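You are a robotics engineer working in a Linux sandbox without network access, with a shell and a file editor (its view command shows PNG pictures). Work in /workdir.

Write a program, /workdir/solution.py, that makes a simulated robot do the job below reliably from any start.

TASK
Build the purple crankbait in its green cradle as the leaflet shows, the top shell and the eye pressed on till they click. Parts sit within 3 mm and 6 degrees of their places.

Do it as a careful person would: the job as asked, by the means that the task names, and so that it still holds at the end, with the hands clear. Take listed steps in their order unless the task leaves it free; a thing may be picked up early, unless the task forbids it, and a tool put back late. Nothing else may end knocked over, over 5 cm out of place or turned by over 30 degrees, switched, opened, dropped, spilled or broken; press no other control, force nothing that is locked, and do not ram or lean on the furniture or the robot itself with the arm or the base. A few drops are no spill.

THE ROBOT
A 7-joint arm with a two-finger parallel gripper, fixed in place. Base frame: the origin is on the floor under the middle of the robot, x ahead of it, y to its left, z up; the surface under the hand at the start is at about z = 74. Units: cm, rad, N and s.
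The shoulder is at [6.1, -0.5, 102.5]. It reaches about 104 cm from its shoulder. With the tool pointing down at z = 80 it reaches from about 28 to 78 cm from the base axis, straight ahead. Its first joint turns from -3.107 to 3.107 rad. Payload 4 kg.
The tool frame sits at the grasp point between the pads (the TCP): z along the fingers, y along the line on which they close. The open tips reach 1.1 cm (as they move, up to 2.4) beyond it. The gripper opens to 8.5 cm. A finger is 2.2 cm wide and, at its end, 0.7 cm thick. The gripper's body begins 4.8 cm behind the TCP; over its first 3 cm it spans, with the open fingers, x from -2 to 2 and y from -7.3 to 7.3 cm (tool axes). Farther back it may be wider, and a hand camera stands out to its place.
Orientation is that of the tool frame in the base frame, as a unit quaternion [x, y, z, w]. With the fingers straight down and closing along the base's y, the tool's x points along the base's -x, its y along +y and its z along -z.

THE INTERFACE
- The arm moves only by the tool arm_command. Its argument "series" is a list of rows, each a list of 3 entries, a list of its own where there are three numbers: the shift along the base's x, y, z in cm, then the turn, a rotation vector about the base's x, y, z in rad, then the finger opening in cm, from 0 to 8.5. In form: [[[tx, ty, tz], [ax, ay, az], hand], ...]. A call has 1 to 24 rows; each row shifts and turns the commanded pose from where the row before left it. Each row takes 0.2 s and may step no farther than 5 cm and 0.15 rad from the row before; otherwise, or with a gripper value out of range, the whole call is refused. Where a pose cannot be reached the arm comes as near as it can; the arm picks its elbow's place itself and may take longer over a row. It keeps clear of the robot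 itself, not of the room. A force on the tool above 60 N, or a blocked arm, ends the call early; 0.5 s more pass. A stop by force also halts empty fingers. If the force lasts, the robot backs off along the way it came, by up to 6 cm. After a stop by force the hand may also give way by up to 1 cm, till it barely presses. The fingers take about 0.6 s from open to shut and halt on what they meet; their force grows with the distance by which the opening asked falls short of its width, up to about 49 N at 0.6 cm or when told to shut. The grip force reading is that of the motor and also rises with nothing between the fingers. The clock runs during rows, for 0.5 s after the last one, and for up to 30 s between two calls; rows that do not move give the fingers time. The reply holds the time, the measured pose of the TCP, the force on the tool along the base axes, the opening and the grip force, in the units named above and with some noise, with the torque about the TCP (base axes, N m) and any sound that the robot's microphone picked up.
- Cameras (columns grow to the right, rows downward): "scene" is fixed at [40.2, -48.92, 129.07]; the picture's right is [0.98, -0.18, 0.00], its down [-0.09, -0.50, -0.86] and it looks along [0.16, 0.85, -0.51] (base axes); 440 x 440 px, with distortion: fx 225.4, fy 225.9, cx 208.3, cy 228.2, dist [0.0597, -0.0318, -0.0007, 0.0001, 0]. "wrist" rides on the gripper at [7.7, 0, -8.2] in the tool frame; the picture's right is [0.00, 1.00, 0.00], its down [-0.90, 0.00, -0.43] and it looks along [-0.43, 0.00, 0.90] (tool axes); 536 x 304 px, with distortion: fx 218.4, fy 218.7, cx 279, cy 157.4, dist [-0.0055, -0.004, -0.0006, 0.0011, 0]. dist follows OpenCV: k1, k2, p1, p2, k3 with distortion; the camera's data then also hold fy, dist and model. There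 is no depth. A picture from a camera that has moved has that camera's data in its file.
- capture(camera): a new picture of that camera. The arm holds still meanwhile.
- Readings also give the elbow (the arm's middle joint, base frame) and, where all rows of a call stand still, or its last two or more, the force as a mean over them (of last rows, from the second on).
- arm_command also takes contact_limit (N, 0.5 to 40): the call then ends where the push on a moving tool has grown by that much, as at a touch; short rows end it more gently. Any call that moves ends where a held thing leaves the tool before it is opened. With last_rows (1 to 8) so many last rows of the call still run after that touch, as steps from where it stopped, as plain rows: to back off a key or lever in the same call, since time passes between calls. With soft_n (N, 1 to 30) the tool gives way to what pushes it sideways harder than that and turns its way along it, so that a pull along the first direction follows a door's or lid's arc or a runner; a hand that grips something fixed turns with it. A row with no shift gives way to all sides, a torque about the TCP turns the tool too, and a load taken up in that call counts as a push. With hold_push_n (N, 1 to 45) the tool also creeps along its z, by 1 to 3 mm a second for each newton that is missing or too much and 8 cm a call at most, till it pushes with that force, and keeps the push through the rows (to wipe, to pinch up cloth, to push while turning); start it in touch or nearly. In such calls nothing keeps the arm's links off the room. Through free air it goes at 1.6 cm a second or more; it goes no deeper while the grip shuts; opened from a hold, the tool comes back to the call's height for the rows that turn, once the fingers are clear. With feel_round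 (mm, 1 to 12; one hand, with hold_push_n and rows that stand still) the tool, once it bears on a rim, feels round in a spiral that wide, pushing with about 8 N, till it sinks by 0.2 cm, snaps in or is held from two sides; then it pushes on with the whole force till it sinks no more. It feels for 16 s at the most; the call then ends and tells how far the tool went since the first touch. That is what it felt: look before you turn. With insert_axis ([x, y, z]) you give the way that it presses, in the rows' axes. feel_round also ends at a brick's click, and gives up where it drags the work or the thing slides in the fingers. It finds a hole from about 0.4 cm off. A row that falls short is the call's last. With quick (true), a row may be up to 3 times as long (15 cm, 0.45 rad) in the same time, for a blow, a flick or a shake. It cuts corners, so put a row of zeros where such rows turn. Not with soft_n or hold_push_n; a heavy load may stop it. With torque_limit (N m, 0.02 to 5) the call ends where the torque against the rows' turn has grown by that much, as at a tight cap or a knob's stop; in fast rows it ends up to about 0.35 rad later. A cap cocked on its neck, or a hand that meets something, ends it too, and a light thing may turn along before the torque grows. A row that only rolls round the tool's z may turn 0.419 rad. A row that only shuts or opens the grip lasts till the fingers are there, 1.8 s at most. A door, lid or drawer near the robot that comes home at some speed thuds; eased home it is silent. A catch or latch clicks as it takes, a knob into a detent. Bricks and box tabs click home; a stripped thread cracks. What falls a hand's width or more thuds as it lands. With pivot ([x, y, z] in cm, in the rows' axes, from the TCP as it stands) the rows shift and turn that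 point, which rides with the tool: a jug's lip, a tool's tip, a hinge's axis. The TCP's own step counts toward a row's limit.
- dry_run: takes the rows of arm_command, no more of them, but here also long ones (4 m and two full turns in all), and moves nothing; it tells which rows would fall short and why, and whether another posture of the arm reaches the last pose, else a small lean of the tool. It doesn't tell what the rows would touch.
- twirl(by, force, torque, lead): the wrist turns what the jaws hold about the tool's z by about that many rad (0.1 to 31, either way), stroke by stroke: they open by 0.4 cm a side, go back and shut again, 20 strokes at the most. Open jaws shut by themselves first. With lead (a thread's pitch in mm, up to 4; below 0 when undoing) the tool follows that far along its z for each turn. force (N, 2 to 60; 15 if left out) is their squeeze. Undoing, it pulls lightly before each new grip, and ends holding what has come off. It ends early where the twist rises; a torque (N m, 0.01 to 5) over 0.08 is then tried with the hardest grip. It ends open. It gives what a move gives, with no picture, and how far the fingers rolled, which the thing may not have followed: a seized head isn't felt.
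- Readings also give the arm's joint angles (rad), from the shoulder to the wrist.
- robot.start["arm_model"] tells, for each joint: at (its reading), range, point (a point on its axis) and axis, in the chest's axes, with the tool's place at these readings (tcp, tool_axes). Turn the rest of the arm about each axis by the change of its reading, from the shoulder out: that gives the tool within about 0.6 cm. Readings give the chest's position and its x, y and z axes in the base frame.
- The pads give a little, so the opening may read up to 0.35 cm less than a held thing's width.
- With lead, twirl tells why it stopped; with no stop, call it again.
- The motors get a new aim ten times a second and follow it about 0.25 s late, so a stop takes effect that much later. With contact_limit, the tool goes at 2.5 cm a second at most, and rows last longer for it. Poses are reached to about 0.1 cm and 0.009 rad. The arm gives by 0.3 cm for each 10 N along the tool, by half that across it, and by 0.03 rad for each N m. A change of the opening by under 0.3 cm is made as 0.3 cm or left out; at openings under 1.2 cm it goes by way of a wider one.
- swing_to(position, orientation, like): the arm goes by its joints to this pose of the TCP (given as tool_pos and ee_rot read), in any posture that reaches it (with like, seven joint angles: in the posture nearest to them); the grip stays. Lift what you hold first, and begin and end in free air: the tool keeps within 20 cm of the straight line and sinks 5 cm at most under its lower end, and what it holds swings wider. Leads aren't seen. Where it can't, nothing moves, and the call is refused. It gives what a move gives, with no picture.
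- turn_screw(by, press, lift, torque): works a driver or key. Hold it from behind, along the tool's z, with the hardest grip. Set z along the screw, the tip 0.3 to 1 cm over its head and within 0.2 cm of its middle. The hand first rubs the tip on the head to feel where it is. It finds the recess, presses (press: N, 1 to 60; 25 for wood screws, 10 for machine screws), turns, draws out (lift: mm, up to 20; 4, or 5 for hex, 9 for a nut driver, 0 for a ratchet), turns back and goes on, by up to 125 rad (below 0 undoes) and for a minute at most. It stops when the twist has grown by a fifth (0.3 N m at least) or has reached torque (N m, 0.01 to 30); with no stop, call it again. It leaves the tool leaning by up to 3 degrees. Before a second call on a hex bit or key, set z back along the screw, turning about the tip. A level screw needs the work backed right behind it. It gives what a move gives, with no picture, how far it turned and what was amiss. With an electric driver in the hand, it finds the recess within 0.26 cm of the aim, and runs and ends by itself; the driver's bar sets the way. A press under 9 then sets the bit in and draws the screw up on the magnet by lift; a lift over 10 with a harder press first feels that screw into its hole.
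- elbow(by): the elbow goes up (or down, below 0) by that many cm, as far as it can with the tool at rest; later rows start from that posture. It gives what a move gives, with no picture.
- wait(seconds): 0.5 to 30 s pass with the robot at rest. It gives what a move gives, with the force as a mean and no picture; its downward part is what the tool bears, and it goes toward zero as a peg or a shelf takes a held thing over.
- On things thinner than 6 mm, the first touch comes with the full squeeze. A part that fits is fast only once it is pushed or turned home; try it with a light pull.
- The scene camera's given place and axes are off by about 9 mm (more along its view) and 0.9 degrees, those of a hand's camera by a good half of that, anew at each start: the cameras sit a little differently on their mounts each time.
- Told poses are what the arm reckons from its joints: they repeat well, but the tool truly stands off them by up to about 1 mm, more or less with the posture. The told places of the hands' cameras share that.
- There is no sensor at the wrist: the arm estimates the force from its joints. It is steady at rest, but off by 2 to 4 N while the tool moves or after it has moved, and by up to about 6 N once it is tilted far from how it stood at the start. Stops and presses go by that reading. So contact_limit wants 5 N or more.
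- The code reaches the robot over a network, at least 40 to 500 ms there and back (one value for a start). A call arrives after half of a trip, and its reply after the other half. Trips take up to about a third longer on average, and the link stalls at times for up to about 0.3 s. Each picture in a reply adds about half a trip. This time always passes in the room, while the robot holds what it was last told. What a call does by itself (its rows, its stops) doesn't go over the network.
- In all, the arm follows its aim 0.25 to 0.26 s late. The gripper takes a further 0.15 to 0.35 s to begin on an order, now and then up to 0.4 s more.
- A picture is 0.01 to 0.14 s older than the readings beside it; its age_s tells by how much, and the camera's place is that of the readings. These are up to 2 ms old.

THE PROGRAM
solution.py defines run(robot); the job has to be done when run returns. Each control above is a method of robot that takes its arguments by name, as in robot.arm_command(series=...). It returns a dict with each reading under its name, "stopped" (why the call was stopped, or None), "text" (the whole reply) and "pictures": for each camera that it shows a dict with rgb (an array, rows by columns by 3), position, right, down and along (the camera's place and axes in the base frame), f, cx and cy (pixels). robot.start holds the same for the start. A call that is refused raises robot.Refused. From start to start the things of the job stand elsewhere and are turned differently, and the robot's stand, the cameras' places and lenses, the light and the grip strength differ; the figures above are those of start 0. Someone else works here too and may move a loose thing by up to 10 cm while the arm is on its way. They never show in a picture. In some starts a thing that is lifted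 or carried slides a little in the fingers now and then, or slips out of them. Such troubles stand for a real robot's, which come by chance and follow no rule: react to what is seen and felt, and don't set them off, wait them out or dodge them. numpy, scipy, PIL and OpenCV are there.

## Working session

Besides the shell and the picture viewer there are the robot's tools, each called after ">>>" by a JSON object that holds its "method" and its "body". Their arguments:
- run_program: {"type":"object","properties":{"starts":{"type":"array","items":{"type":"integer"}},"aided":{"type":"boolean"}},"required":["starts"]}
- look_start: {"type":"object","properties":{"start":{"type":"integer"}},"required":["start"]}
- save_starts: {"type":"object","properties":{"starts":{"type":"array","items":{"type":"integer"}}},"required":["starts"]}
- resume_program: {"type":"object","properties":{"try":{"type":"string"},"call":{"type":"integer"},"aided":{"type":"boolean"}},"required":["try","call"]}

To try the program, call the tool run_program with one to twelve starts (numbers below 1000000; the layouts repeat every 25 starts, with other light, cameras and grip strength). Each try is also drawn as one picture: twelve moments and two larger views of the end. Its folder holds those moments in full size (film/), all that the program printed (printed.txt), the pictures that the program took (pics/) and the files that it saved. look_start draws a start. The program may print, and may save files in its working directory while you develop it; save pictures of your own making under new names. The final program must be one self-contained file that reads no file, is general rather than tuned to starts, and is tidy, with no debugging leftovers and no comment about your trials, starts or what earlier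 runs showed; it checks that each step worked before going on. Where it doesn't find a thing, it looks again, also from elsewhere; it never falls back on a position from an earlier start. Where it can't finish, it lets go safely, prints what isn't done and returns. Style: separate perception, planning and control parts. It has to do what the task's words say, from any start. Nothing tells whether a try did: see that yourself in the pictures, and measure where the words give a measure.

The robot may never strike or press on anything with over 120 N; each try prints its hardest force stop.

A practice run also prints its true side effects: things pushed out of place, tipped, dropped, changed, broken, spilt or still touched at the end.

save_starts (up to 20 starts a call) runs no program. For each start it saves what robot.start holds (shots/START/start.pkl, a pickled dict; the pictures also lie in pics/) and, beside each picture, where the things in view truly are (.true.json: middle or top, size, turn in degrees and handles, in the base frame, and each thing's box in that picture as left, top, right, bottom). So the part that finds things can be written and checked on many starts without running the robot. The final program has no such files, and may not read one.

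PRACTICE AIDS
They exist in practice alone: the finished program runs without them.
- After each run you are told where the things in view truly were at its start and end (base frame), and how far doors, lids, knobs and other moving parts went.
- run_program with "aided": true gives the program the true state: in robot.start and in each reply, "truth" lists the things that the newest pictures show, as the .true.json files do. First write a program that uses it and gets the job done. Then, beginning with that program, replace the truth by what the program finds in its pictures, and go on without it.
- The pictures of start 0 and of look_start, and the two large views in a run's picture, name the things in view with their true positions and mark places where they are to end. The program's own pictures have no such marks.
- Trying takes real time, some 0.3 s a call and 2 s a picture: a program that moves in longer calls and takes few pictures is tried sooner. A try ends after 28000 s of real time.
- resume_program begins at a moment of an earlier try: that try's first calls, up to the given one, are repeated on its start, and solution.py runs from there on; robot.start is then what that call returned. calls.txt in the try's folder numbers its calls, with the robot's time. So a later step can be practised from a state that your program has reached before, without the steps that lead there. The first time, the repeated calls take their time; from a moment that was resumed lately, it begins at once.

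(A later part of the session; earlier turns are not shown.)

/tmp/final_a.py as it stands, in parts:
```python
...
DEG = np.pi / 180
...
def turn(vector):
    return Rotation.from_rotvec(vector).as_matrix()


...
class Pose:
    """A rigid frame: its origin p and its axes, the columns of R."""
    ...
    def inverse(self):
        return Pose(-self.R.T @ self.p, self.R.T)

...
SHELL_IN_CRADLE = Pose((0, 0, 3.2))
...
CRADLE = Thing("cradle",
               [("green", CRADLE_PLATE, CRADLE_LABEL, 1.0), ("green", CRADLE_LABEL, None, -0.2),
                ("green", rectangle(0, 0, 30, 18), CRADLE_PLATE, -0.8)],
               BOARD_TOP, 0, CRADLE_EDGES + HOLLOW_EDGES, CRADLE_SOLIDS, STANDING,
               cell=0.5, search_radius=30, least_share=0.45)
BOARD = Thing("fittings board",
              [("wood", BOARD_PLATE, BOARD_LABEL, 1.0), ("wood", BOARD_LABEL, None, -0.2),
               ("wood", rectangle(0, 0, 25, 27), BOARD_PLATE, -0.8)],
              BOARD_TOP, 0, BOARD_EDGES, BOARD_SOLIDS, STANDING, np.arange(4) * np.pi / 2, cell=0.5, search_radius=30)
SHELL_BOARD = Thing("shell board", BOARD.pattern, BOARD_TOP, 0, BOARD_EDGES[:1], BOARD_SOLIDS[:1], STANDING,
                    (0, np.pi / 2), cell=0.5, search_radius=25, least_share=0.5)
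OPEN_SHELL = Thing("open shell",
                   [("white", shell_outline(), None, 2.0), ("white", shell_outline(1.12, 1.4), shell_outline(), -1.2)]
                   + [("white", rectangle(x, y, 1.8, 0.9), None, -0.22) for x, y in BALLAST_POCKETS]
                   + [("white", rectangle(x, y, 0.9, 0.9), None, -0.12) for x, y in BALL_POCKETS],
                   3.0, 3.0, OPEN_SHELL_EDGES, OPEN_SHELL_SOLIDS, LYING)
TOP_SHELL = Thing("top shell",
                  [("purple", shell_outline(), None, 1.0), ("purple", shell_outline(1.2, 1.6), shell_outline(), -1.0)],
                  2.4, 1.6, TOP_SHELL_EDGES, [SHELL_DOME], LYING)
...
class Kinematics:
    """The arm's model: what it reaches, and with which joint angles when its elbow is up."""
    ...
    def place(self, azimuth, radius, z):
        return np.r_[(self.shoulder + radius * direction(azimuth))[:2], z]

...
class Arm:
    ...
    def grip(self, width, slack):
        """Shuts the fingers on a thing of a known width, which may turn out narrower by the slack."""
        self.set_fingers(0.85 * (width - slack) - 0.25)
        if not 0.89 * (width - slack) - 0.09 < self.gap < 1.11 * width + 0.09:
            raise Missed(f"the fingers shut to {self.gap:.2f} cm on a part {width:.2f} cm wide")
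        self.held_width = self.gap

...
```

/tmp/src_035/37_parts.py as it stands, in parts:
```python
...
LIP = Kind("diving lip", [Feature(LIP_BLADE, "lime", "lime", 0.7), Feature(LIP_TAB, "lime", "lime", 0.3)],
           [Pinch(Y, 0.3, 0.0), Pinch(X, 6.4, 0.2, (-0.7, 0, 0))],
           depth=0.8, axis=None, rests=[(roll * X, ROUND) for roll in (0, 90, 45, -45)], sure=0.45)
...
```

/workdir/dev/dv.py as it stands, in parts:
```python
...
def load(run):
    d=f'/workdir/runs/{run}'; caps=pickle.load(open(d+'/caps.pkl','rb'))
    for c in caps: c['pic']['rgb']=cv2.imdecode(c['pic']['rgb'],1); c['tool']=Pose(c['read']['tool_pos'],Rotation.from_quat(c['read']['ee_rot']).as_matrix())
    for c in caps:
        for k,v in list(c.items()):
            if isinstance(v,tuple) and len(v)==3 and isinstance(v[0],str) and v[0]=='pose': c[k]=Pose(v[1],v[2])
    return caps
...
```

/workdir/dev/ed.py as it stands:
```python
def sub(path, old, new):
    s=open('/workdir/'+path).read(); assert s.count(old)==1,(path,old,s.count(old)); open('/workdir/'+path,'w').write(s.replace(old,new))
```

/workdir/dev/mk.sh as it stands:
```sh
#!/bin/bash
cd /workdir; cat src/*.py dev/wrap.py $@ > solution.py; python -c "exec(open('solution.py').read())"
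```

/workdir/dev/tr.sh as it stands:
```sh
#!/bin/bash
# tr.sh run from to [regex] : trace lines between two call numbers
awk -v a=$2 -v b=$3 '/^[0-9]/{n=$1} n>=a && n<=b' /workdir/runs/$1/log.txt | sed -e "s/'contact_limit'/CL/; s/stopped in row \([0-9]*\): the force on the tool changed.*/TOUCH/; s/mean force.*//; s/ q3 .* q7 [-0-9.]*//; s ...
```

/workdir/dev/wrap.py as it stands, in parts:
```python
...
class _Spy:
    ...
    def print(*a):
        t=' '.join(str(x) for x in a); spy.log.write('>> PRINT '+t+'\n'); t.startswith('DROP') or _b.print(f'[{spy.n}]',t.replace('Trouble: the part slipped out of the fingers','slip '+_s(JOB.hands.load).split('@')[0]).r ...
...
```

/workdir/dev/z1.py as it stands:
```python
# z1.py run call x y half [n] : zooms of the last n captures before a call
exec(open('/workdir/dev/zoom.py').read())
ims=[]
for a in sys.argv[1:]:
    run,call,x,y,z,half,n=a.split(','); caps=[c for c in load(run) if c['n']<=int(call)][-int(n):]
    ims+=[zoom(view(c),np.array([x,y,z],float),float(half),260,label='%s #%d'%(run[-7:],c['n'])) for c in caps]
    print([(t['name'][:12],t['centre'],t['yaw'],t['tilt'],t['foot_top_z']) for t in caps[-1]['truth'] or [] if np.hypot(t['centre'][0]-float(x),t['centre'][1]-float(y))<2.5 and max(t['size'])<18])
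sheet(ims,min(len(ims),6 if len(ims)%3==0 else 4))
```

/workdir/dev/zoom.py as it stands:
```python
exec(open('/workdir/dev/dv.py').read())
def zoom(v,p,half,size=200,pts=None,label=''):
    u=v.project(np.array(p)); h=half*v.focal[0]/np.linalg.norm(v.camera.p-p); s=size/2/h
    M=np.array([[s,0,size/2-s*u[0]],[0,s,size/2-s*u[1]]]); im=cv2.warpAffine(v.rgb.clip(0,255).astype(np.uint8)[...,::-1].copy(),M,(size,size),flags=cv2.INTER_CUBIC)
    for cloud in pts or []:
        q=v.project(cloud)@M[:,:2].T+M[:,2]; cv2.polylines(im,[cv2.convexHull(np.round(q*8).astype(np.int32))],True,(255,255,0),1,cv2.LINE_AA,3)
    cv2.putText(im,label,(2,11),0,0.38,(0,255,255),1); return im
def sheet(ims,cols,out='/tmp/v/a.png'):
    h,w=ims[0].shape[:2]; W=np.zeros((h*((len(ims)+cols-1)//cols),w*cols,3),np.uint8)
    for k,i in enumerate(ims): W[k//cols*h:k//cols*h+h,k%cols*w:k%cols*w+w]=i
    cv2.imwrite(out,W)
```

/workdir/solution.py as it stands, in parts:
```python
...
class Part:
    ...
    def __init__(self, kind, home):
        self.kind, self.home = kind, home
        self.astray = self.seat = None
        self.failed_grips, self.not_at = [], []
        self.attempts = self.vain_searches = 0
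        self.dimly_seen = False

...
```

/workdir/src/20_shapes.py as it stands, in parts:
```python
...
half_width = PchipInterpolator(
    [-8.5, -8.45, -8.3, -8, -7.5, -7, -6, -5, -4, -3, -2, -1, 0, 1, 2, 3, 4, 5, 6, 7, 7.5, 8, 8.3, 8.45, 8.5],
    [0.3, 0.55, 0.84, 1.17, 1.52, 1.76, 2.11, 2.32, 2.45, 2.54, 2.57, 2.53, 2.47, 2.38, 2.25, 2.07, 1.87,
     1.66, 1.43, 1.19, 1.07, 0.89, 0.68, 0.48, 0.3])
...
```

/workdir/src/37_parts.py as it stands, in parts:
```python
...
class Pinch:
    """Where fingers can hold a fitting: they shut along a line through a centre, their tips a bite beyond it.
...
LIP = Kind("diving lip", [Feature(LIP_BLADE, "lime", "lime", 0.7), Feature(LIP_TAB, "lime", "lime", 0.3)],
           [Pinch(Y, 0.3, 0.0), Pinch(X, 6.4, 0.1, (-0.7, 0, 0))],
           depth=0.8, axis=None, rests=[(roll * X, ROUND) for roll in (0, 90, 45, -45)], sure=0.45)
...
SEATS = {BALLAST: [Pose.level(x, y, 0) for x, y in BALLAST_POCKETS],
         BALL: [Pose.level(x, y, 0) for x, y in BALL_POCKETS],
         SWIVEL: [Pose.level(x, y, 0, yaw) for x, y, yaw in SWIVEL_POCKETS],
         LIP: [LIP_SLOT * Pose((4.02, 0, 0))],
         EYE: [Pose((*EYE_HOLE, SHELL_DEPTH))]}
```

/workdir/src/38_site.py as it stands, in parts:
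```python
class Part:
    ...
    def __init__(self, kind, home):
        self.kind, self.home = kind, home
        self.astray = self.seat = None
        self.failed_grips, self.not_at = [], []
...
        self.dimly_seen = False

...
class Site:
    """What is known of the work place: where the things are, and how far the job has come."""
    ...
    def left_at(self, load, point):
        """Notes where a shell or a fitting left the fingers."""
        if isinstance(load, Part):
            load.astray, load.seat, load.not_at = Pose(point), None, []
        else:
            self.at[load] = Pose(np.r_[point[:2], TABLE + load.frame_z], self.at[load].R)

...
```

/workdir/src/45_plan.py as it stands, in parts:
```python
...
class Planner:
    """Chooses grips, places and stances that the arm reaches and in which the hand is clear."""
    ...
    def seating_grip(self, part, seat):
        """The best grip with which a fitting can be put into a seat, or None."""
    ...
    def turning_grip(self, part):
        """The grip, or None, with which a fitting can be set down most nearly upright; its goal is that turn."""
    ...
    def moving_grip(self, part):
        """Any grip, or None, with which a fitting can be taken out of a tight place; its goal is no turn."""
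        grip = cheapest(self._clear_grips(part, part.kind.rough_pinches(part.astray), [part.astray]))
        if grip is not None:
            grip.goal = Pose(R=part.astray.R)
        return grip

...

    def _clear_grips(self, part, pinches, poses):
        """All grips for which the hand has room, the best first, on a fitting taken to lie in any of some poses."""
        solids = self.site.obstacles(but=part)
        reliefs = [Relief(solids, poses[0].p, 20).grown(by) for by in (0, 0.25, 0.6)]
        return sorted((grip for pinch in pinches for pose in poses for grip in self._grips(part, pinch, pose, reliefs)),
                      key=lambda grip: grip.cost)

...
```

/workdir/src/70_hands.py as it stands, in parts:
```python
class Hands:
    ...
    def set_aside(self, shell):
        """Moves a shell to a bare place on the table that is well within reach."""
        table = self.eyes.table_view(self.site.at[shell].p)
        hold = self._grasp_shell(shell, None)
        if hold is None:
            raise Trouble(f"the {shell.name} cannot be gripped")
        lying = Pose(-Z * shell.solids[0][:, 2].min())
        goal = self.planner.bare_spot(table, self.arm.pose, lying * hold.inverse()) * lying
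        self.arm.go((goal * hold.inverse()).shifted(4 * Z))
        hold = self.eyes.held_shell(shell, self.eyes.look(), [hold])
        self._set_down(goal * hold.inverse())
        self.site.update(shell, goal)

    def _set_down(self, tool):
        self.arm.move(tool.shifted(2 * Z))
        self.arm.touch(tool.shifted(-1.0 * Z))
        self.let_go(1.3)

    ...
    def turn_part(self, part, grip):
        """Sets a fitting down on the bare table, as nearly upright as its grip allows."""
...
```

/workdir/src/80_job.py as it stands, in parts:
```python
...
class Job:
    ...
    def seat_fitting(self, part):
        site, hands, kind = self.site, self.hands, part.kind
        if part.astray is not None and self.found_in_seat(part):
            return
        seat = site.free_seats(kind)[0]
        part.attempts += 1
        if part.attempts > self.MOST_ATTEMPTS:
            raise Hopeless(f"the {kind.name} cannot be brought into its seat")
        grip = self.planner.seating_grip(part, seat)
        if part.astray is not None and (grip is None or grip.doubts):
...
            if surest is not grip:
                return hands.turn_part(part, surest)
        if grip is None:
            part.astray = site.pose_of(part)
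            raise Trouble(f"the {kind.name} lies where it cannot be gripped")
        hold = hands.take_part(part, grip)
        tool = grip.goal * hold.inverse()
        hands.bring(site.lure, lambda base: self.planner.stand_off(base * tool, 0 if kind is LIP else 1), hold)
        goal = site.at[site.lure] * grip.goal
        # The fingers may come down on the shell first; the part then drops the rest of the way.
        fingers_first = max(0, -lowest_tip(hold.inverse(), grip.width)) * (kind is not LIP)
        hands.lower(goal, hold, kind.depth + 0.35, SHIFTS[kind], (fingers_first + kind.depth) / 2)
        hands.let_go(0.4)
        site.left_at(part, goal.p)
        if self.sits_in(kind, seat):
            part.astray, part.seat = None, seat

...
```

```bash
cd /workdir && python - <<'E'
exec(open('/workdir/dev/ed.py').read())
sub('src/37_parts.py',"Pinch(X, 6.4, 0.2, (-0.7, 0, 0))","Pinch(X, 6.4, 0.1, (-0.7, 0, 0))")
sub('src/80_job.py',"""        grip = self.planner.seating_grip(part, seat)
        if part.astray is not None and (grip is None or grip.doubts):
            options = filter(None, [grip, self.planner.turning_grip(part), self.planner.moving_grip(part)])
            surest = min(options, key=lambda option: option.doubts, default=None)
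            if surest is not grip:
                return hands.turn_part(part, surest)
""","""        grip = self.planner.seating_grip(part, seat)
        if part.astray is not None and (grip is None or grip.doubts):
            surest = self.planner.surest_grip(part, grip)
            if surest is not grip:
                return hands.turn_part(part, surest)
""")
sub('src/45_plan.py',"""    def _clear_grips(self""",'''    def surest_grip(self, part, seating):
        """Chooses between seating a fitting, turning it and moving it; detours lose favour as they are repeated."""
        options = [(seating, 0), (self.turning_grip(part), part.set_downs // 4),
                   (self.moving_grip(part), part.set_downs)]
        return min((option for option in options if option[0]), key=lambda option: option[0].doubts + option[1],
                   default=[None])[0]

    def _clear_grips(self''')
sub('src/38_site.py',"self.attempts = self.vain_searches = 0","self.attempts = self.set_downs = self.vain_searches = 0")
sub('src/70_hands.py',"""        self._set_down(goal * hold.inverse())
        self.site.left_at(part, goal.p)
""","""        self._set_down(goal * hold.inverse())
        self.site.left_at(part, goal.p)
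        part.set_downs += 1
""")
E
cat > dev/t19.py <<'E'
exec(open('/workdir/dev/dv.py').read())
from collections import Counter
st=pickle.load(open(sorted(glob.glob('/workdir/shots/*/start.pkl'))[0],'rb'))
k=Kinematics(st); S=Site(); P=Planner(k,S)
caps=load('038_start115'); c=caps[-1]
for t in (CRADLE,BOARD,OPEN_SHELL,TOP_SHELL,SHELL_BOARD): S.at[t]=c[t.name]
S.at[OPEN_SHELL]=S.at[CRADLE]*SHELL_IN_CRADLE; S.face_z=77.2
rng=np.random.default_rng(0)
for part in [S.parts[i] for i in (0,2,5,8,9)]:
    kind=part.kind
    for j,rest in enumerate(kind.rests):
        out=[]
        for r in (30,36,42,50,58,66,72):
          for _ in range(3):
            R=turn(Z*rng.uniform(0,6.28))@rest[0]
            part.astray=Pose(k.place(-1.3,r,74-(kind.cloud@R.T)[:,2].min()),R)
            g=P.seating_grip(part,SEATS[kind][0]); s=g
            if g is None or g.doubts: s=P.surest_grip(part,g)
            if s is None: o='none'
            elif s is g: o='S%d'%s.doubts
            elif np.allclose(s.goal.R,R): o='M%d'%s.doubts
            else: o='T%d:%.0f'%(s.doubts,np.arccos(s.goal.R[2,2].clip(-1,1))/DEG)
            out.append(o)
          out.append('|')
        print(kind.name,j,' '.join(out))
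    part.astray=None
E
time python dev/t19.py
```

```text
Still running in the background as job /tmp/bash_jobs.1000/a8992e559b0e (pid 10099).
```

```bash
sleep 240; cat /tmp/bash_jobs.1000/a8992e559b0e/stdout /tmp/bash_jobs.1000/a8992e559b0e/stderr; ps aux | grep t19 | head -3
```

```text
ballast 0 S0 S0 S0 | S0 S0 S0 | S0 S0 S0 | S0 S0 S0 | S0 S0 S0 | S0 S0 S0 | S0 S0 S0 |
ballast 1 T0:2 T0:2 T0:2 | T0:2 T0:2 T0:2 | T0:2 T0:2 T0:2 | T0:2 T0:2 T0:2 | T0:2 T0:2 T0:2 | T0:2 T0:2 T0:2 | T0:2 T0:2 T0:2 |
rattle ball 0 S0 S0 S0 | S0 S0 S0 | S0 S0 S0 | S0 S0 S0 | S0 S0 S0 | S0 S0 S0 | S0 S0 S0 |
swivel 0 S0 S0 S0 | S0 S0 S0 | S0 S0 S0 | S0 S0 S0 | S0 S0 S0 | S0 S0 S0 | S0 S0 S0 |
swivel 1 T0:13 T0:13 T0:13 | T0:13 T0:13 T0:13 | T0:13 T0:13 T0:13 | T0:13 T0:13 T0:13 | T0:13 T0:13 T0:13 | T0:13 T0:13 T0:13 | T0:13 T0:13 T0:13 |
diving lip 0 S0 S0 S0 | S0 S0 S0 | S0 S0 S0 | S0 S0 S0 | S0 S0 S0 | S0 S0 S0 | S0 S0 S0 |
diving lip 1 T0:0 T0:0 T0:0 | T0:0 T0:0 T0:0 | T0:0 T0:0 T0:0 | T0:0 T0:0 T0:0 | T0:0 T0:0 T0:0 | T0:0 T0:0 T0:0 | T0:0 T0:0 T0:0 |
diving lip 2 T0:0 T0:0 T0:0 | T0:0 T0:0 T0:0 | T0:0 T0:0 T0:0 | T0:0 T0:0 T0:0 | T0:0 T0:0 T0:0 | T0:0 T0:0 T0:0 | M0 T0:0 T0:0 |
diving lip 3 T0:0 T0:0 T0:0 | T0:0 T0:0 T0:0 | T0:0 T0:0 T0:0 | T0:0 T0:0 T0:0 | T0:0 T0:0 T0:0 | T0:0 T0:0 T0:0 | T0:0 T0:0 T0:0 |
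eye 0 S0 S0 S0 | S0 S0 S0 | S0 S0 S0 | S0 S0 S0 | S0 S0 S0 | S0 S0 S0 | S0 S0 S0 |
eye 1 T0:0 T0:0 S0 | S0 S0 S0 | S0 S0 S0 | S0 S0 S0 | S0 S0 S0 | S0 S0 S0 | T0:0 S0 T0:0 |
eye 2 T0:0 T0:0 T0:0 | T0:1 T0:0 T0:26 | T0:6 T0:0 T0:0 | T0:1 T0:6 T0:6 | T0:0 T0:6 T0:6 | T0:18 T0:18 T0:0 | T0:30 T0:0 T0:1 |
eye 3 T0:72 T0:72 T0:72 | T0:72 T0:72 T0:72 | T0:72 T0:72 T0:72 | T0:72 T0:72 T0:72 | T0:72 T0:72 T0:72 | T0:72 T0:72 T0:72 | T0:72 T0:72 T0:72 |

real	14m17.928s
user	14m10.024s
sys	0m3.188s
agent    10127  0.0  0.0   4320  2664 ?        S    23:03   0:00 grep t19
```

```bash
cd /workdir && rm -rf /tmp/src_040 && cp -r src /tmp/src_040 && dev/mk.sh dev/o_drop.py && du -sh runs && df -h /workdir | tail -1
```

```text
5.7G	runs
/dev/vda        252G  7.1G   75G   9% /
```

>>> {"method": "run_program", "body": {"starts": [112,115,107,120,103,109], "aided": true}}

```text
start 112: the program ran to its end; ended at 1681 s after 1008 calls; force stops 0; side effects: none; picture: runs/040_start112/film.png
truly, at the start (base frame, cm): lure cradle middle [34.7, -56.1, 75.2], turned -83.0 degrees; open lure shell middle [68.7, -53.9, 76.5], turned -19.0 degrees; rattle ball middle [13.8, -56.6, 76.5], turned -89.0 degrees; rattle ball middle [3.8, -56.7, 76.5], turned -89.0 degrees; lead ballast middle [14.0, -68.8, 76.7], turned -89.0 degrees; lead ballast middle [9.0, -68.8, 76.7], turned -89.0 degrees; brass swivel middle [13.9, -62.1, 76.5], turned -89.0 degrees; brass swivel middle [8.9, -62.2, 76.5], turned -89.0 degrees; brass swivel middle [3.9, -62.3, 76.5], turned -89.0 degrees; diving lip middle [2.5, -70.2, 77.2], turned -89.0 degrees; top lure shell middle [65.2, -68.0, 76.4], turned -51.0 degrees; crankbait eye middle [-0.2, -59.0, 76.3], turned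 -179.0 degrees
truly, at the end (base frame, cm): lure cradle middle [34.7, -56.1, 75.2], turned -83.0 degrees; open lure shell middle [34.6, -56.3, 76.7], turned -83.0 degrees; brass swivel middle [33.7, -48.1, 77.2], turned 97.0 degrees; brass swivel middle [32.3, -55.5, 77.2], turned -172.0 degrees; brass swivel middle [35.7, -64.4, 77.2], turned -83.0 degrees; diving lip middle [30.7, -48.9, 77.2], turned 143.0 degrees; top lure shell middle [34.6, -56.3, 77.9], turned -83.0 degrees; crankbait eye middle [34.0, -50.1, 78.6], turned -98.0 degrees; fittings board middle [7.9, -63.9, 75.2], turned -179.0 degrees; shell board middle [62.4, -60.8, 75.3], turned 153.0 degrees; crankbait leaflet middle [34.0, -86.5, 87.3], turned 180.0 degrees
[94] slip ballast; [150] slip ballast; [254] slip ballast; [343] slip rattle ball; [576] slip swivel; [677] slip diving lip; [799] slip top shell; [913] slip eye; [1008] The crankbait is built.;

start 115: the program ran to its end; ended at 1374 s after 861 calls; force stops 0; side effects: none; picture: runs/040_start115/film.png
truly, at the start (base frame, cm): lure cradle middle [57.8, -10.0, 75.2], turned -105.0 degrees; open lure shell middle [61.2, 28.6, 76.5], turned -89.0 degrees; rattle ball middle [52.4, -31.4, 76.5], turned -6.0 degrees; rattle ball middle [51.9, -36.3, 76.5], turned -6.0 degrees; lead ballast middle [64.5, -32.6, 76.7], turned -6.0 degrees; lead ballast middle [64.0, -37.6, 76.7], turned -6.0 degrees; brass swivel middle [57.9, -31.9, 76.5], turned -6.0 degrees; brass swivel middle [57.4, -36.9, 76.5], turned -6.0 degrees; brass swivel middle [56.8, -41.9, 76.5], turned -6.0 degrees; diving lip middle [64.5, -44.2, 77.2], turned -6.0 degrees; top lure shell middle [69.8, 23.7, 76.5], turned -98.0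 degrees; shell board middle [69.4, 23.7, 75.3], turned -99.0 degrees
truly, at the end (base frame, cm): lure cradle middle [57.8, -10.0, 75.2], turned -105.0 degrees; open lure shell middle [57.9, -10.0, 76.7], turned -105.0 degrees; brass swivel middle [60.2, -2.1, 77.2], turned 75.0 degrees; brass swivel middle [56.1, -8.3, 77.2], turned 164.0 degrees; diving lip middle [57.1, -1.6, 77.2], turned 121.0 degrees; top lure shell middle [57.9, -10.0, 77.9], turned -105.0 degrees; crankbait eye middle [59.7, -4.1, 78.6], turned -180.0 degrees; crankbait leaflet middle [84.7, -19.8, 87.3], turned -85.0 degrees; shell board middle [69.4, 23.7, 75.3], turned -99.0 degrees; fittings board middle [58.9, -38.1, 75.2], turned -96.0 degrees
[44] slip open shell; [240] slip swivel; [290] the fingers shut to 0.88 cm on a part 2.90 cm wide; [393] slip swivel; [489] slip diving lip; [600] slip top shell; [759] slip eye; [861] The crankbait is built.;

start 107: the program ran to its end; ended at 1837 s after 875 calls; force stops 0; side effects: none; picture: runs/040_start107/film.png
truly, at the start (base frame, cm): lure cradle middle [67.4, 9.0, 75.2], turned -175.0 degrees; open lure shell middle [64.1, 38.8, 76.6], turned 146.0 degrees; rattle ball middle [62.5, -6.2, 76.5], turned -4.0 degrees; rattle ball middle [62.1, -11.1, 76.5], turned -4.0 degrees; rattle ball middle [61.7, -16.1, 76.5], turned -4.0 degrees; lead ballast middle [74.7, -7.1, 76.7], turned -4.0 degrees; brass swivel middle [68.0, -6.6, 76.5], turned -4.0 degrees; brass swivel middle [67.6, -11.6, 76.5], turned -4.0 degrees; brass swivel middle [67.2, -16.5, 76.5], turned -4.0 degrees; diving lip middle [75.0, -18.6, 77.2], turned -4.0 degrees; top lure shell middle [74.7, 47.3, 76.5], turned -58.0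 degrees; crankbait eye middle [63.6, -20.3, 76.3], turned -94.0 degrees
truly, at the end (base frame, cm): lure cradle middle [67.4, 9.0, 75.2], turned -175.0 degrees; open lure shell middle [67.6, 9.1, 76.7], turned -175.0 degrees; brass swivel middle [75.8, 9.7, 77.2], turned 5.0 degrees; brass swivel middle [68.4, 11.4, 77.2], turned 95.0 degrees; brass swivel middle [59.5, 8.4, 77.2], turned -176.0 degrees; diving lip middle [75.2, 12.7, 77.2], turned 50.0 degrees; top lure shell middle [67.6, 9.1, 77.9], turned -175.0 degrees; crankbait eye middle [73.8, 9.5, 78.6], turned -157.0 degrees; crankbait leaflet middle [96.6, 17.8, 87.3], turned -90.0 degrees; fittings board middle [69.2, -12.7, 75.2], turned -94.0 degrees; shell board middle [70.4, 44.7, 75.3], turned -58.0 degrees
[44] slip open shell; [215] slip rattle ball; [316] slip swivel; [421] slip diving lip; [493] slip top shell; [544] slip top shell; [707] slip eye; [875] The crankbait is built.;

start 120: the program ran to its end; ended at 6196 s after 3807 calls; force stops 0; side effects: none; picture: runs/040_start120/film.png
truly, at the start (base frame, cm): lure cradle middle [38.8, -47.9, 75.2], turned 166.0 degrees; open lure shell middle [56.0, -16.3, 76.1], turned -20.0 degrees; rattle ball middle [18.7, -56.4, 76.5], turned -42.0 degrees; rattle ball middle [15.3, -60.1, 76.5], turned -42.0 degrees; rattle ball middle [11.9, -63.8, 76.5], turned -42.0 degrees; lead ballast middle [27.7, -64.6, 76.7], turned -42.0 degrees; lead ballast middle [24.3, -68.3, 76.7], turned -42.0 degrees; brass swivel middle [22.8, -60.1, 76.5], turned -42.0 degrees; brass swivel middle [19.4, -63.8, 76.5], turned -42.0 degrees; brass swivel middle [16.0, -67.5, 76.5], turned -42.0 degrees; diving lip middle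 [20.8, -73.9, 77.2], turned -42.0 degrees; top lure shell middle [62.0, -31.7, 76.5], turned -143.0 degrees; crankbait eye middle [10.9, -68.2, 76.3], turned -132.0 degrees; fittings board middle [19.9, -65.7, 75.2], turned -132.0 degrees
truly, at the end (base frame, cm): lure cradle middle [38.8, -47.9, 75.2], turned 166.0 degrees; open lure shell middle [38.9, -48.0, 76.7], turned 166.0 degrees; rattle ball middle [41.9, -50.0, 77.2], turned -14.0 degrees; rattle ball middle [39.9, -49.5, 77.2], turned -18.0 degrees; rattle ball middle [38.1, -48.8, 77.2], turned 40.0 degrees; lead ballast middle [42.7, -47.5, 77.2], turned -14.0 degrees; lead ballast middle [38.0, -46.7, 77.2], turned -14.0 degrees; brass swivel middle [46.9, -50.1, 77.2], turned -14.0 degrees; brass swivel middle [40.6, -46.1, 77.2], turned 77.0 degrees; brass swivel middle [31.1, -46.2, 77.2], turned 166.0 degrees; diving lip middle [47.2, -47.1, 77.2], turned 31.0 degrees; top lure shell middle [61.9, -32.1, 76.5], turned -140.0 degrees; shell board middle [56.1, -27.5, 75.3], turned -133.0 degrees; crankbait leaflet middle [60.8, -68.3, 87.3], turned -137.0 degrees
[44] slip open shell; [117] slip ballast; [160] slip ballast; [196] slip ballast; [309] slip rattle ball; [374] slip swivel; [475] slip swivel; [615] slip diving lip; [846] the top shell cannot be gripped; [995] the top shell cannot be gripped; [1130] the top shell cannot be gripped; [1279] the top shell cannot be gripped; [1415] the top shell cannot be gripped; [1550] the top shell cannot be gripped; [1699] the top shell cannot be gripped; [1834] the top shell cannot be gripped; [1969] the top shell cannot be gripped; [2118] the top shell cannot be gripped; [2267] the top shell cannot be gripped; [2402] the top shell cannot be gripped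; [2551] the top shell cannot be gripped; [2700] the top shell cannot be gripped; [2841] the top shell cannot be gripped; [2976] the top shell cannot be gripped; [3111] the top shell cannot be gripped; [3246] the top shell cannot be gripped; [3381] the top shell cannot be gripped; [3530] the top shell cannot be gripped; [3671] the top shell cannot be gripped; [3806] the top shell cannot be gripped; [3807] Not done: one eye is not in its seat; the top shell is not pressed on; the eye is not pressed in.;

start 103: the program ran to its end; ended at 1668 s after 903 calls; force stops 0; side effects: none; picture: runs/040_start103/film.png
truly, at the start (base frame, cm): lure cradle middle [41.1, -48.3, 75.2], turned -61.0 degrees; open lure shell middle [50.5, -23.5, 76.5], turned 72.0 degrees; rattle ball middle [22.2, -56.0, 76.5], turned -48.0 degrees; rattle ball middle [18.5, -59.4, 76.5], turned -48.0 degrees; rattle ball middle [14.8, -62.7, 76.5], turned -48.0 degrees; lead ballast middle [30.4, -65.1, 76.7], turned -48.0 degrees; lead ballast middle [26.6, -68.5, 76.7], turned -48.0 degrees; brass swivel middle [25.9, -60.2, 76.5], turned -48.0 degrees; brass swivel middle [22.2, -63.5, 76.5], turned -48.0 degrees; brass swivel middle [18.5, -66.8, 76.5], turned -48.0 degrees; diving lip middle [22.6, -73.7, 77.2], turned -48.0 degrees; top lure shell middle [64.3, -25.0, 76.5], turned -101.0 degrees; crankbait eye middle [13.3, -67.0, 76.3], turned -138.0 degrees; fittings board middle [22.5, -65.4, 75.2], turned -138.0 degrees
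truly, at the end (base frame, cm): lure cradle middle [41.1, -48.3, 75.2], turned -61.0 degrees; open lure shell middle [41.2, -48.4, 76.7], turned -62.0 degrees; brass swivel middle [37.5, -41.1, 77.2], turned 117.0 degrees; brass swivel middle [38.7, -48.5, 77.2], turned -152.0 degrees; diving lip middle [34.9, -42.9, 77.2], turned 163.0 degrees; top lure shell middle [41.2, -48.4, 77.9], turned -62.0 degrees; crankbait eye middle [38.4, -42.8, 78.6], turned 9.0 degrees; fittings board middle [20.5, -61.9, 75.2], turned -133.0 degrees; crankbait leaflet middle [63.4, -62.8, 87.3], turned -134.0 degrees; shell board middle [59.4, -24.1, 75.3], turned -101.0 degrees
[42] slip open shell; [138] slip ballast; [254] slip rattle ball; [320] slip swivel; [464] slip diving lip; [514] slip diving lip; [630] slip top shell; [710] the eye is not at its place on the board; [793] slip eye; [903] The crankbait is built.;

start 109: the program ran to its end; ended at 1978 s after 955 calls; force stops 0; side effects: none; picture: runs/040_start109/film.png
truly, at the start (base frame, cm): lure cradle middle [64.7, -1.9, 75.2], turned 82.0 degrees; open lure shell middle [48.0, 18.2, 76.1], turned 163.0 degrees; rattle ball middle [52.2, -23.2, 76.5], turned -15.0 degrees; rattle ball middle [50.9, -28.0, 76.5], turned -15.0 degrees; rattle ball middle [49.6, -32.9, 76.5], turned -15.0 degrees; lead ballast middle [64.0, -26.4, 76.7], turned -15.0 degrees; lead ballast middle [62.7, -31.2, 76.7], turned -15.0 degrees; brass swivel middle [57.6, -24.6, 76.5], turned -15.0 degrees; brass swivel middle [56.3, -29.5, 76.5], turned -15.0 degrees; brass swivel middle [55.0, -34.3, 76.5], turned -15.0 degrees; diving lip middle [62.2, -37.8, 77.2], turned -15.0 degrees; top lure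 shell middle [62.5, 24.6, 76.5], turned 92.0 degrees; crankbait eye middle [50.7, -37.3, 76.3], turned -105.0 degrees; shell board middle [56.1, 25.9, 75.3], turned -91.0 degrees
truly, at the end (base frame, cm): lure cradle middle [64.7, -1.9, 75.2], turned 82.0 degrees; brass swivel middle [63.5, -10.1, 77.2], turned -98.0 degrees; brass swivel middle [67.0, -3.3, 77.2], turned -8.0 degrees; diving lip middle [66.7, -10.2, 77.2], turned -51.0 degrees; top lure shell middle [64.8, -2.0, 77.9], turned 82.0 degrees; crankbait eye middle [63.8, -8.1, 78.6], turned -111.0 degrees; crankbait leaflet middle [85.1, -0.5, 87.3], turned -92.0 degrees; fittings board middle [57.5, -30.8, 75.2], turned -105.0 degrees; shell board middle [56.1, 25.9, 75.3], turned -91.0 degrees
[79] slip ballast; [173] the fingers shut to 0.68 cm on a part 1.10 cm wide; [246] slip rattle ball; [366] slip swivel; [458] slip swivel; [495] the fingers shut to 0.88 cm on a part 2.87 cm wide; [562] slip diving lip; [635] slip top shell; [825] slip eye; [955] The crankbait is built.;
```

```bash
cd /workdir && dev/tr.sh 040_start120 700 770 "." 170 | grep -v "capture\|swing"
```

```text
700 {d: [0.02, 0.0, -0.02], g: 1.6} p[11.84, -45.56, 81.57] F[1.3, -2.1, 0.4] gap 1.64/0.2 
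701 {d: [0.01, -0.01, 0.01], g: 1.6} p[11.84, -45.57, 81.58] F[1.6, -2.1, -0.3] gap 1.64/0.0 
702 {CL: 6.0, d: [0.01, -0.01, -3.19], g: 1.6} p[11.86, -45.57, 78.31] F[0.2, 0.4, 1.1] gap 1.64/0.1 
703 {d: [0.0, 0.0, 0.0], g: 0.01} p[11.86, -45.58, 78.31] F[0.1, 0.6, 1.2] gap 0.28/40.3 
704 {d: [0.0, 0.0, 1.5], g: 0.01} p[11.88, -45.55, 79.84] F[0.9, -1.4, -0.5] gap 0.28/40.4 
take_part(diving lip@[ 11.88 -45.6 76. ] y-60 p0 r0, Grip(c0.8 d0 [0. 0. 2.4] y180 p0 r180 w0.30 s1.60 hold [0. 0. 2.4] y180 p0 r180)) = [-0.03 0. 2.31] y180 p0 r180 
705 {d: [0.0, 0.0, 3.61], g: 0.01} p[11.94, -45.54, 83.46] F[0.5, -0.9, -0.7] gap 0.28/40.9 
706 {d: [35.95, -1.1, 0.01], g: 0.01} p[47.82, -46.68, 83.45] F[0.0, -1.6, 0.3] gap 0.28/40.4 
707 {d: [0.01, 0.0, -0.51], g: 0.01} p[47.84, -46.69, 82.94] F[0.2, -3.1, 1.1] gap 0.28/40.6 
fit open shell Fit(0.99 240 [ 38.87 -47.89 77.21] y166 p-0 r0) d[0.04 0. 0.04 0. 0. 0. ]
track(open shell, ., .) = True 
bring(open shell, ., [-0.03 0. 2.31] y180 p0 r180) = [-0.03 0. 2.31] y180 p0 r180 
709 {d: [-0.04, 0.02, -0.54], g: 0.01} p[47.85, -46.69, 82.44] F[0.6, -2.0, 0.6] gap 0.28/40.2 
710 {d: [-0.01, 0.01, -1.8], g: 0.01} p[47.77, -46.7, 80.61] F[0.1, -0.5, 1.4] gap 0.28/40.8 
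711 {d: [0.01, 0.01, 0.0], g: 0.01} p[47.84, -46.65, 80.6] F[-0.2, 0.0, 1.1] gap 0.28/40.9 
712 {CL: 6.0, d: [-0.01, -0.0, -1.84], g: 0.01} p[47.86, -46.67, 79.53] F[-0.7, -0.6, 2.0] gap 0.28/40.9 TOUCH
_touch_down([ 47.8 -46.66 79.48] y-149 p0 r180, 1.15) = 0.05 
713 {d: [0.0, 0.0, 0.0], g: 0.68} p[47.84, -46.66, 79.53] F[-0.8, -0.5, 1.7] gap 0.78/0.1 
714 {d: [0.0, 0.0, 3.0], g: 0.68} p[47.81, -46.63, 82.54] F[0.2, -1.2, 0.4] gap 0.78/0.0 
715 {d: [0.0, 0.0, 4.47], g: 0.68} p[47.76, -46.63, 86.99] F[-1.0, -0.7, -1.1] gap 0.78/0.1 
717 {d: [-0.07, -0.02, -4.3], g: 8.5} p[47.81, -46.66, 82.64] F[-0.1, -2.2, 0.7] gap 8.53/0.1 
719 {d: [0.01, 0.0, 0.04], g: 8.5} p[47.75, -46.7, 82.71] F[0.2, -1.5, -0.8] gap 8.53/0.0 
721 {d: [0.02, 0.01, 0.02], g: 8.5} p[47.78, -46.66, 82.68] F[0.6, -0.7, -0.1] gap 8.53/0.0 
refine diving lip S(0.54 [ 47.87 -46.7 77.22] y31 p-0 r1) d[ 0. -0.07 0.05 0.01 0.01 0.01]
shows_seated(diving lip, [ 47.83 -46.64 77.17] y31 p0 r0) = True 
sits_in(diving lip, [-8.39 -3.39 0. ] y-135 p0 r0) = True 
fittings_sit_well()
723 {d: [0.0, 0.0, 4.23], g: 8.5} p[47.76, -46.63, 86.9] F[0.7, -0.9, 0.2] gap 8.53/0.1 
fit open shell Fit(0.95 289 [ 38.91 -47.87 77.19] y166 p0 r0) d[-0.04 -0.03 0.02 0. -0. -0. ]
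track(open shell, ., .) = True 
refine ballast S(0.82 [ 42.64 -47.47 77.17] y166 p-0 r0) d[-0.02 0. -0. 0. 0. -0. ]
refine ballast S(0.76 [ 37.92 -46.43 77.17] y165 p-1 r-0) d[ 0. -0. -0. -0. 0.01 -0.01]
refine rattle ball S(0.56 [ 41.71 -49.87 77.18] y164 p0 r-0) d[ 0.2 0.14 0.01 -0. -0. -0.03]
refine rattle ball S(0.38 [ 39.73 -49.37 77.18] y164 p0 r0) d[ 0.23 0.05 0.01 0. -0. -0.02]
727 {d: [-0.01, -0.02, -3.34], g: 0.0} p[39.96, -49.4, 83.68] F[0.0, -1.8, 1.3] gap 0.0/36.9 
728 {d: [0.0, 0.0, -1.13], g: 0.0} p[39.97, -49.45, 82.52] F[1.1, -1.8, 1.5] gap 0.0/36.9 
729 {CL: 6.0, d: [0.0, 0.02, -3.47], g: 0.0} p[40.1, -49.46, 80.14] F[-0.8, -0.4, 0.5] gap 0.0/35.8 TOUCH
feel([ 39.97 -49.38 77.17] y166 p0 r0) = 0.57 
730 {d: [0.0, 0.0, 2.9], g: 0.0} p[40.01, -49.45, 83.07] F[0.7, -1.1, 0.6] gap 0.0/36.3 
sits_in(rattle ball, [-1.4 1.2 0. ] y0 p0 r0) = True 
refine rattle ball S(0.50 [ 37.98 -48.86 77.17] y169 p-0 r-0) d[ 0.06 0.08 0. -0. 0. 0.05]
refine swivel S(0.60 [ 45.95 -49.8 77.17] y-14 p0 r-0) d[-0.01 0.07 0. -0. -0. 0.01]
refine swivel S(0.40 [ 40.27 -46.88 77.16] y76 p-0 r-0) d[-0.06 0.01 -0.01 -0. 0. 0.01]
refine swivel S(0.20 [ 31.99 -46.14 77.16] y166 p-0 r-0) d[-0.09 0.02 -0.01 -0. 0. 0.01]
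731 {d: [-0.0, 0.0, 3.95], g: 0.0} p[39.97, -49.39, 87.01] F[-1.3, -0.3, 1.4] gap 0.0/36.8 
733 {d: [0.03, -0.03, -3.43], g: 0.0} p[31.97, -46.09, 83.51] F[1.3, -1.3, 2.5] gap 0.0/36.9 
734 {d: [-0.01, -0.0, -1.09], g: 0.0} p[31.95, -46.11, 82.45] F[0.9, -1.9, 0.8] gap 0.0/36.6 
735 {CL: 6.0, d: [-0.01, 0.0, -3.6], g: 0.0} p[31.93, -46.19, 79.98] F[0.2, -0.5, 1.8] gap 0.0/36.5 TOUCH
feel([ 31.91 -46.1 77.17] y166 p0 r0) = 0.41 
736 {d: [0.0, 0.0, 2.9], g: 0.0} p[31.9, -46.1, 82.91] F[0.3, -0.7, -1.4] gap 0.0/36.5 
737 {d: [0.0, 0.0, 4.11], g: 0.0} p[31.9, -46.12, 87.08] F[-1.2, -1.4, -0.1] gap 0.0/37.2 
739 {d: [-0.05, -0.05, -4.16], g: 8.5} p[31.89, -46.12, 82.81] F[0.2, -1.9, 0.5] gap 8.53/0.1 
741 {d: [0.01, 0.01, -0.0], g: 8.5} p[31.85, -46.1, 82.77] F[0.3, -0.8, 1.0] gap 8.53/0.2 
743 {d: [0.02, 0.0, 0.01], g: 8.5} p[31.85, -46.07, 82.85] F[2.2, -2.0, 0.7] gap 8.53/0.1 
refine swivel S(0.51 [ 31.91 -46.14 77.2 ] y166 p1 r-0) d[-0.01 0.04 0.03 -0.01 -0.02 0.01]
refine swivel S(0.37 [ 31.92 -46.14 77.18] y-14 p0 r0) d[ 0.01 -0.04 0.01 0. -0. 0. ]
shows_seated(swivel, [ 31.91 -46.1 77.17] y166 p0 r0) = True 
sits_in(swivel, [7.22 0. 0. ] y0 p0 r0) = True 
refine diving lip S(0.55 [ 47.75 -46.6 77.17] y31 p-0 r-0) d[-0.08 0.1 -0. -0.01 0. -0. ]
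fittings_sit_well() = True 
lay_top_shell()
745 {d: [0.0, 0.0, 4.19], g: 8.5} p[31.84, -46.18, 87.07] F[0.5, -1.4, 0.8] gap 8.53/0.0 
747 {d: [-0.07, 0.0, -5.17], g: 5.84} p[62.69, -31.37, 81.83] F[0.2, -0.4, 1.8] gap 5.83/0.0 
fit top shell Fit(0.86 258 [ 62.13 -31.96 75.71] y-142 p1 r1) d[ 0.1 -0.04 -0.05 -0.05 -0.02 -0. ]
track(top shell, .) = True 
749 {d: [1.58, 1.16, -1.9], g: 5.84} p[64.32, -30.14, 79.96] F[1.0, -0.5, 1.1] gap 5.83/0.0 
750 {CL: 6.0, d: [0.0, -0.01, -2.21], g: 5.84} p[64.41, -30.26, 78.4] F[-0.5, -1.7, 2.0] gap 5.83/0.2 TOUCH
751 {d: [0.0, 0.0, 0.4], g: 5.84} p[64.33, -30.11, 78.75] F[-0.2, -0.8, 0.1] gap 5.83/0.0 
752 {d: [0.0, 0.0, 0.0], g: 5.34} p[64.33, -30.12, 78.74] F[-0.2, -0.9, 0.0] gap 5.33/0.0 
753 {CL: 6.0, d: [-0.06, 0.04, -1.07], g: 5.34} p[64.38, -30.22, 78.56] F[0.3, -1.5, 1.8] gap 5.36/0.4 TOUCH
754 {d: [0.0, 0.0, 0.0], g: 5.64} p[64.23, -30.15, 78.54] F[0.7, -1.9, 1.0] gap 5.64/0.0 
755 {d: [0.0, -0.0, 3.0], g: 5.64} p[64.26, -30.16, 81.53] F[0.9, -0.9, 0.0] gap 5.64/0.1 
756 {d: [0.0, -0.0, 5.45], g: 5.64} p[64.28, -30.16, 86.99] F[-0.6, -2.0, -0.7] gap 5.64/0.0 
758 {d: [-0.04, -0.0, -5.22], g: 5.84} p[61.98, -32.02, 81.81] F[0.9, -0.6, 0.6] gap 5.95/0.1 
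fit top shell Fit(0.88 259 [ 62.15 -31.91 75.73] y-142 p1 r1) d[-0.05 -0.02 0.02 -0.01 0. -0. ]
track(top shell, .) = True 
760 {d: [1.6, 1.26, -1.8], g: 5.84} p[63.54, -30.78, 80.0] F[-1.3, -1.8, 0.5] gap 5.95/0.0 
761 {CL: 6.0, d: [0.01, 0.0, -2.21], g: 5.84} p[63.58, -30.82, 78.44] F[0.7, -1.8, 2.9] gap 5.95/0.0 TOUCH
762 {d: [0.0, -0.0, 0.4], g: 5.84} p[63.52, -30.77, 78.8] F[0.6, -0.7, 0.6] gap 5.95/0.1 
763 {d: [0.0, 0.0, 0.0], g: 5.34} p[63.53, -30.78, 78.8] F[0.6, -0.7, 0.8] gap 5.36/0.1 
764 {CL: 6.0, d: [0.01, 0.03, -1.08], g: 5.34} p[63.59, -30.8, 78.56] F[0.8, -0.3, 1.8] gap 5.36/0.0 TOUCH
765 {d: [0.0, 0.0, 0.0], g: 5.64} p[63.58, -30.78, 78.53] F[1.8, -0.8, 1.6] gap 5.67/0.7 
766 {d: [0.0, -0.0, 3.0], g: 5.64} p[63.52, -30.75, 81.56] F[0.9, -1.6, 0.2] gap 5.64/0.0 
767 {d: [0.0, -0.0, 5.44], g: 5.64} p[63.55, -30.78, 86.98] F[0.6, -0.2, -0.2] gap 5.64/0.0 
769 {d: [0.05, -0.01, -5.23], g: 5.8} p[63.68, -30.79, 81.77] F[0.6, -2.4, 1.4] gap 5.64/0.1 
fit top shell Fit(0.90 258 [ 62.08 -32. 75.7 ] y-142 p1 r0) d[ 0.12 0.03 -0.03 -0.01 -0.01 0. ]
track(top shell, .) = True 
```

```bash
cd /workdir && python dev/z1.py 040_start120,790,62,-31.7,76,11,8
```

```text
[('top lure she', [62.1, -31.9, 76.5], -142.0, 0, [75.8, 77.2])]
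```

View /tmp/v/a.png

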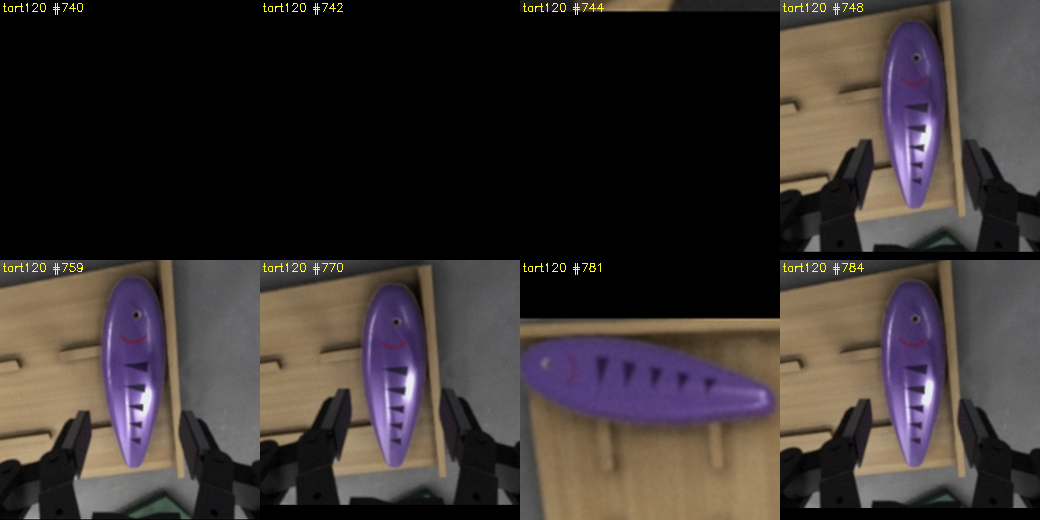

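```bash
cd /workdir && grep -n "SHELL_BOARD\|^def half_width\|^half_width" -A3 src/20_shapes.py src/35_search.py | cut -c1-170; python - <<'E'
exec(open('/workdir/dev/dv.py').read())
print([(x,round(float(half_width(x)),2)) for x in np.arange(-8,8.1,1)])
E
grep -n "find_shell_board" -A12 runs/040_start120/log.txt | grep -v "capture\|swing\|arm_c" | head -14 | cut -c1-220; dev/tr.sh 040_start120 780 846 "CL|fit top|_grasp" 150
```

```text
src/20_shapes.py:67:half_width = PchipInterpolator(
src/20_shapes.py-68-    [-8.5, -8.45, -8.3, -8, -7.5, -7, -6, -5, -4, -3, -2, -1, 0, 1, 2, 3, 4, 5, 6, 7, 7.5, 8, 8.3, 8.45, 8.5],
src/20_shapes.py-69-    [0.3, 0.55, 0.84, 1.17, 1.52, 1.76, 2.11, 2.32, 2.45, 2.54, 2.57, 2.53, 2.47, 2.38, 2.25, 2.07, 1.87,
src/20_shapes.py-70-     1.66, 1.43, 1.19, 1.07, 0.89, 0.68, 0.48, 0.3])
--
src/35_search.py:134:SHELL_BOARD = Thing("shell board", BOARD.pattern, BOARD_TOP, 0, BOARD_EDGES[:1], BOARD_SOLIDS[:1], STANDING,
src/35_search.py-135-                    (0, np.pi / 2), cell=0.5, search_radius=25, least_share=0.5)
src/35_search.py-136-OPEN_SHELL = Thing("open shell",
src/35_search.py-137-                   [("white", shell_outline(), None, 2.0), ("white", shell_outline(1.12, 1.4), shell_outline(), -1.2)]
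[(np.float64(-8.0), 1.17), (np.float64(-7.0), 1.76), (np.float64(-6.0), 2.11), (np.float64(-5.0), 2.32), (np.float64(-4.0), 2.45), (np.float64(-3.0), 2.54), (np.float64(-2.0), 2.57), (np.float64(-1.0), 2.53), (np.float64(0.0), 2.47), (np.float64(1.0), 2.38), (np.float64(2.0), 2.25), (np.float64(3.0), 2.07), (np.float64(4.0), 1.87), (np.float64(5.0), 1.66), (np.float64(6.0), 1.43), (np.float64(7.0), 1.19), (np.float64(8.0), 0.89)]
47:>>   find_shell_board([ 62.14 -31.64  75.75])
52->>     candidates(., [ 62.14 -31.64  75.75], 25) = Fit(0.61 135 [ 56.87 -27.97  74.06] y-133 p-0 r0) [0.1s]
53->>     candidates(., [ 62.14 -31.64  75.75], 25) = Fit(0.62 132 [ 56.37 -27.65  75.05] y-133 p0 r0) [0.1s]
54->> seat_open_shell()
58->>       fit open shell Fit(1.00 256 [ 56.   -16.25  76.53] y-20 p-0 r-0) d[-0.02 -0.04 -0.16  0.05 -0.01 -0.  ]
59->>     track(open shell, .) = True [0.0s]
--
112:>>   find_shell_board([ 56.27 -27.56  75.34])
117->>     candidates(., [ 56.27 -27.56  75.34], 25) = Fit(0.74 144 [ 57.02 -28.2   74.07] y-133 p-0 r0) Fit(0.15 144 [ 50.01 -37.19  73.96] y-115 p-0 r-0) [0.1s]
118->>     candidates(., [ 56.27 -27.56  75.34], 25) = Fit(0.71 144 [ 56.89 -28.29  74.09] y-133 p0 r0) Fit(0.15 144 [ 49.86 -36.7   74.03] y-114 p-0 r0) [0.1s]
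119->> seat_open_shell()
123->>       fit open shell Fit(0.99 256 [ 53.78 -24.64  76.55] y-33 p-0 r0) d[-0.01 -0.05 -0.05  0.05  0.   -0.  ]
124->>     track(open shell, .) = True [0.0s]
--
fit top shell Fit(0.91 257 [ 62.06 -31.97 75.66] y-142 p1 r0) d[-0. -0.04 -0.04 -0. 0. 0. ]
786 {CL: 6.0, d: [0.01, 0.02, -2.21], g: 5.84} p[64.33, -30.39, 78.49] F[0.6, -1.4, 1.9] gap 5.83/0.2 TOUCH
789 {CL: 6.0, d: [-0.04, 0.15, -1.61], g: 5.34} p[64.27, -30.29, 78.58] F[0.0, -0.2, 1.0] gap 5.33/0.0 TOUCH
fit top shell Fit(0.90 257 [ 62.14 -31.95 75.76] y-142 p1 r0) d[-0.08 0.04 0.1 0. 0. -0. ]
797 {CL: 6.0, d: [0.01, -0.01, -2.18], g: 5.84} p[63.65, -30.9, 78.48] F[0.4, -1.7, 3.7] gap 5.95/0.1 TOUCH
800 {CL: 6.0, d: [-0.04, 0.06, -1.48], g: 5.34} p[63.61, -30.86, 78.56] F[-0.1, -1.0, 3.2] gap 5.33/0.2 TOUCH
fit top shell Fit(0.88 257 [ 62.02 -31.98 75.66] y-142 p1 r-0) d[ 0.11 -0.05 -0.11 -0.01 -0.01 -0. ]
808 {CL: 6.0, d: [-0.01, 0.0, -2.21], g: 5.8} p[65.14, -29.72, 78.53] F[-0.7, -2.3, 3.9] gap 5.74/0.2 TOUCH
811 {CL: 6.0, d: [-0.09, 0.09, -1.64], g: 5.3} p[65.16, -29.69, 78.66] F[0.0, -0.6, 2.0] gap 5.33/0.1 TOUCH
fit top shell Fit(0.91 257 [ 62.13 -31.91 75.82] y-142 p0 r0) d[-0.13 0.01 0.16 0.01 0.01 0. ]
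819 {CL: 6.0, d: [-0.01, -0.01, -2.19], g: 5.82} p[62.72, -31.56, 78.48] F[0.9, -0.5, 1.4] gap 5.92/0.6 TOUCH
822 {CL: 6.0, d: [-0.08, 0.03, -1.4], g: 5.32} p[62.66, -31.53, 78.61] F[0.9, -0.5, 3.5] gap 5.33/0.1 TOUCH
fit top shell Fit(0.87 256 [ 62.01 -32.01 75.64] y-142 p1 r1) d[ 0.16 0.01 -0.18 0.01 -0.01 -0. ]
830 {CL: 6.0, d: [-0.01, 0.0, -2.19], g: 5.64} p[65.87, -29.05, 78.51] F[0.0, -0.7, 2.7] gap 5.64/0.1 TOUCH
833 {CL: 6.0, d: [-0.05, 0.02, -1.66], g: 5.14} p[65.82, -28.99, 78.63] F[0.3, -1.3, 1.2] gap 5.12/0.0 TOUCH
fit top shell Fit(0.89 249 [ 62.13 -31.92 75.74] y-142 p1 r0) d[-0.15 -0. 0.1 -0.01 0.01 0. ]
841 {CL: 6.0, d: [0.02, 0.01, -2.21], g: 5.69} p[61.66, -32.37, 78.51] F[1.1, -0.2, 1.7] gap 5.74/0.0 TOUCH
844 {CL: 6.0, d: [0.02, 0.07, -1.46], g: 5.19} p[61.68, -32.3, 78.6] F[-0.1, -0.3, 3.8] gap 5.21/0.4 TOUCH
_grasp_shell(top shell, None) = None [1.7s]
```

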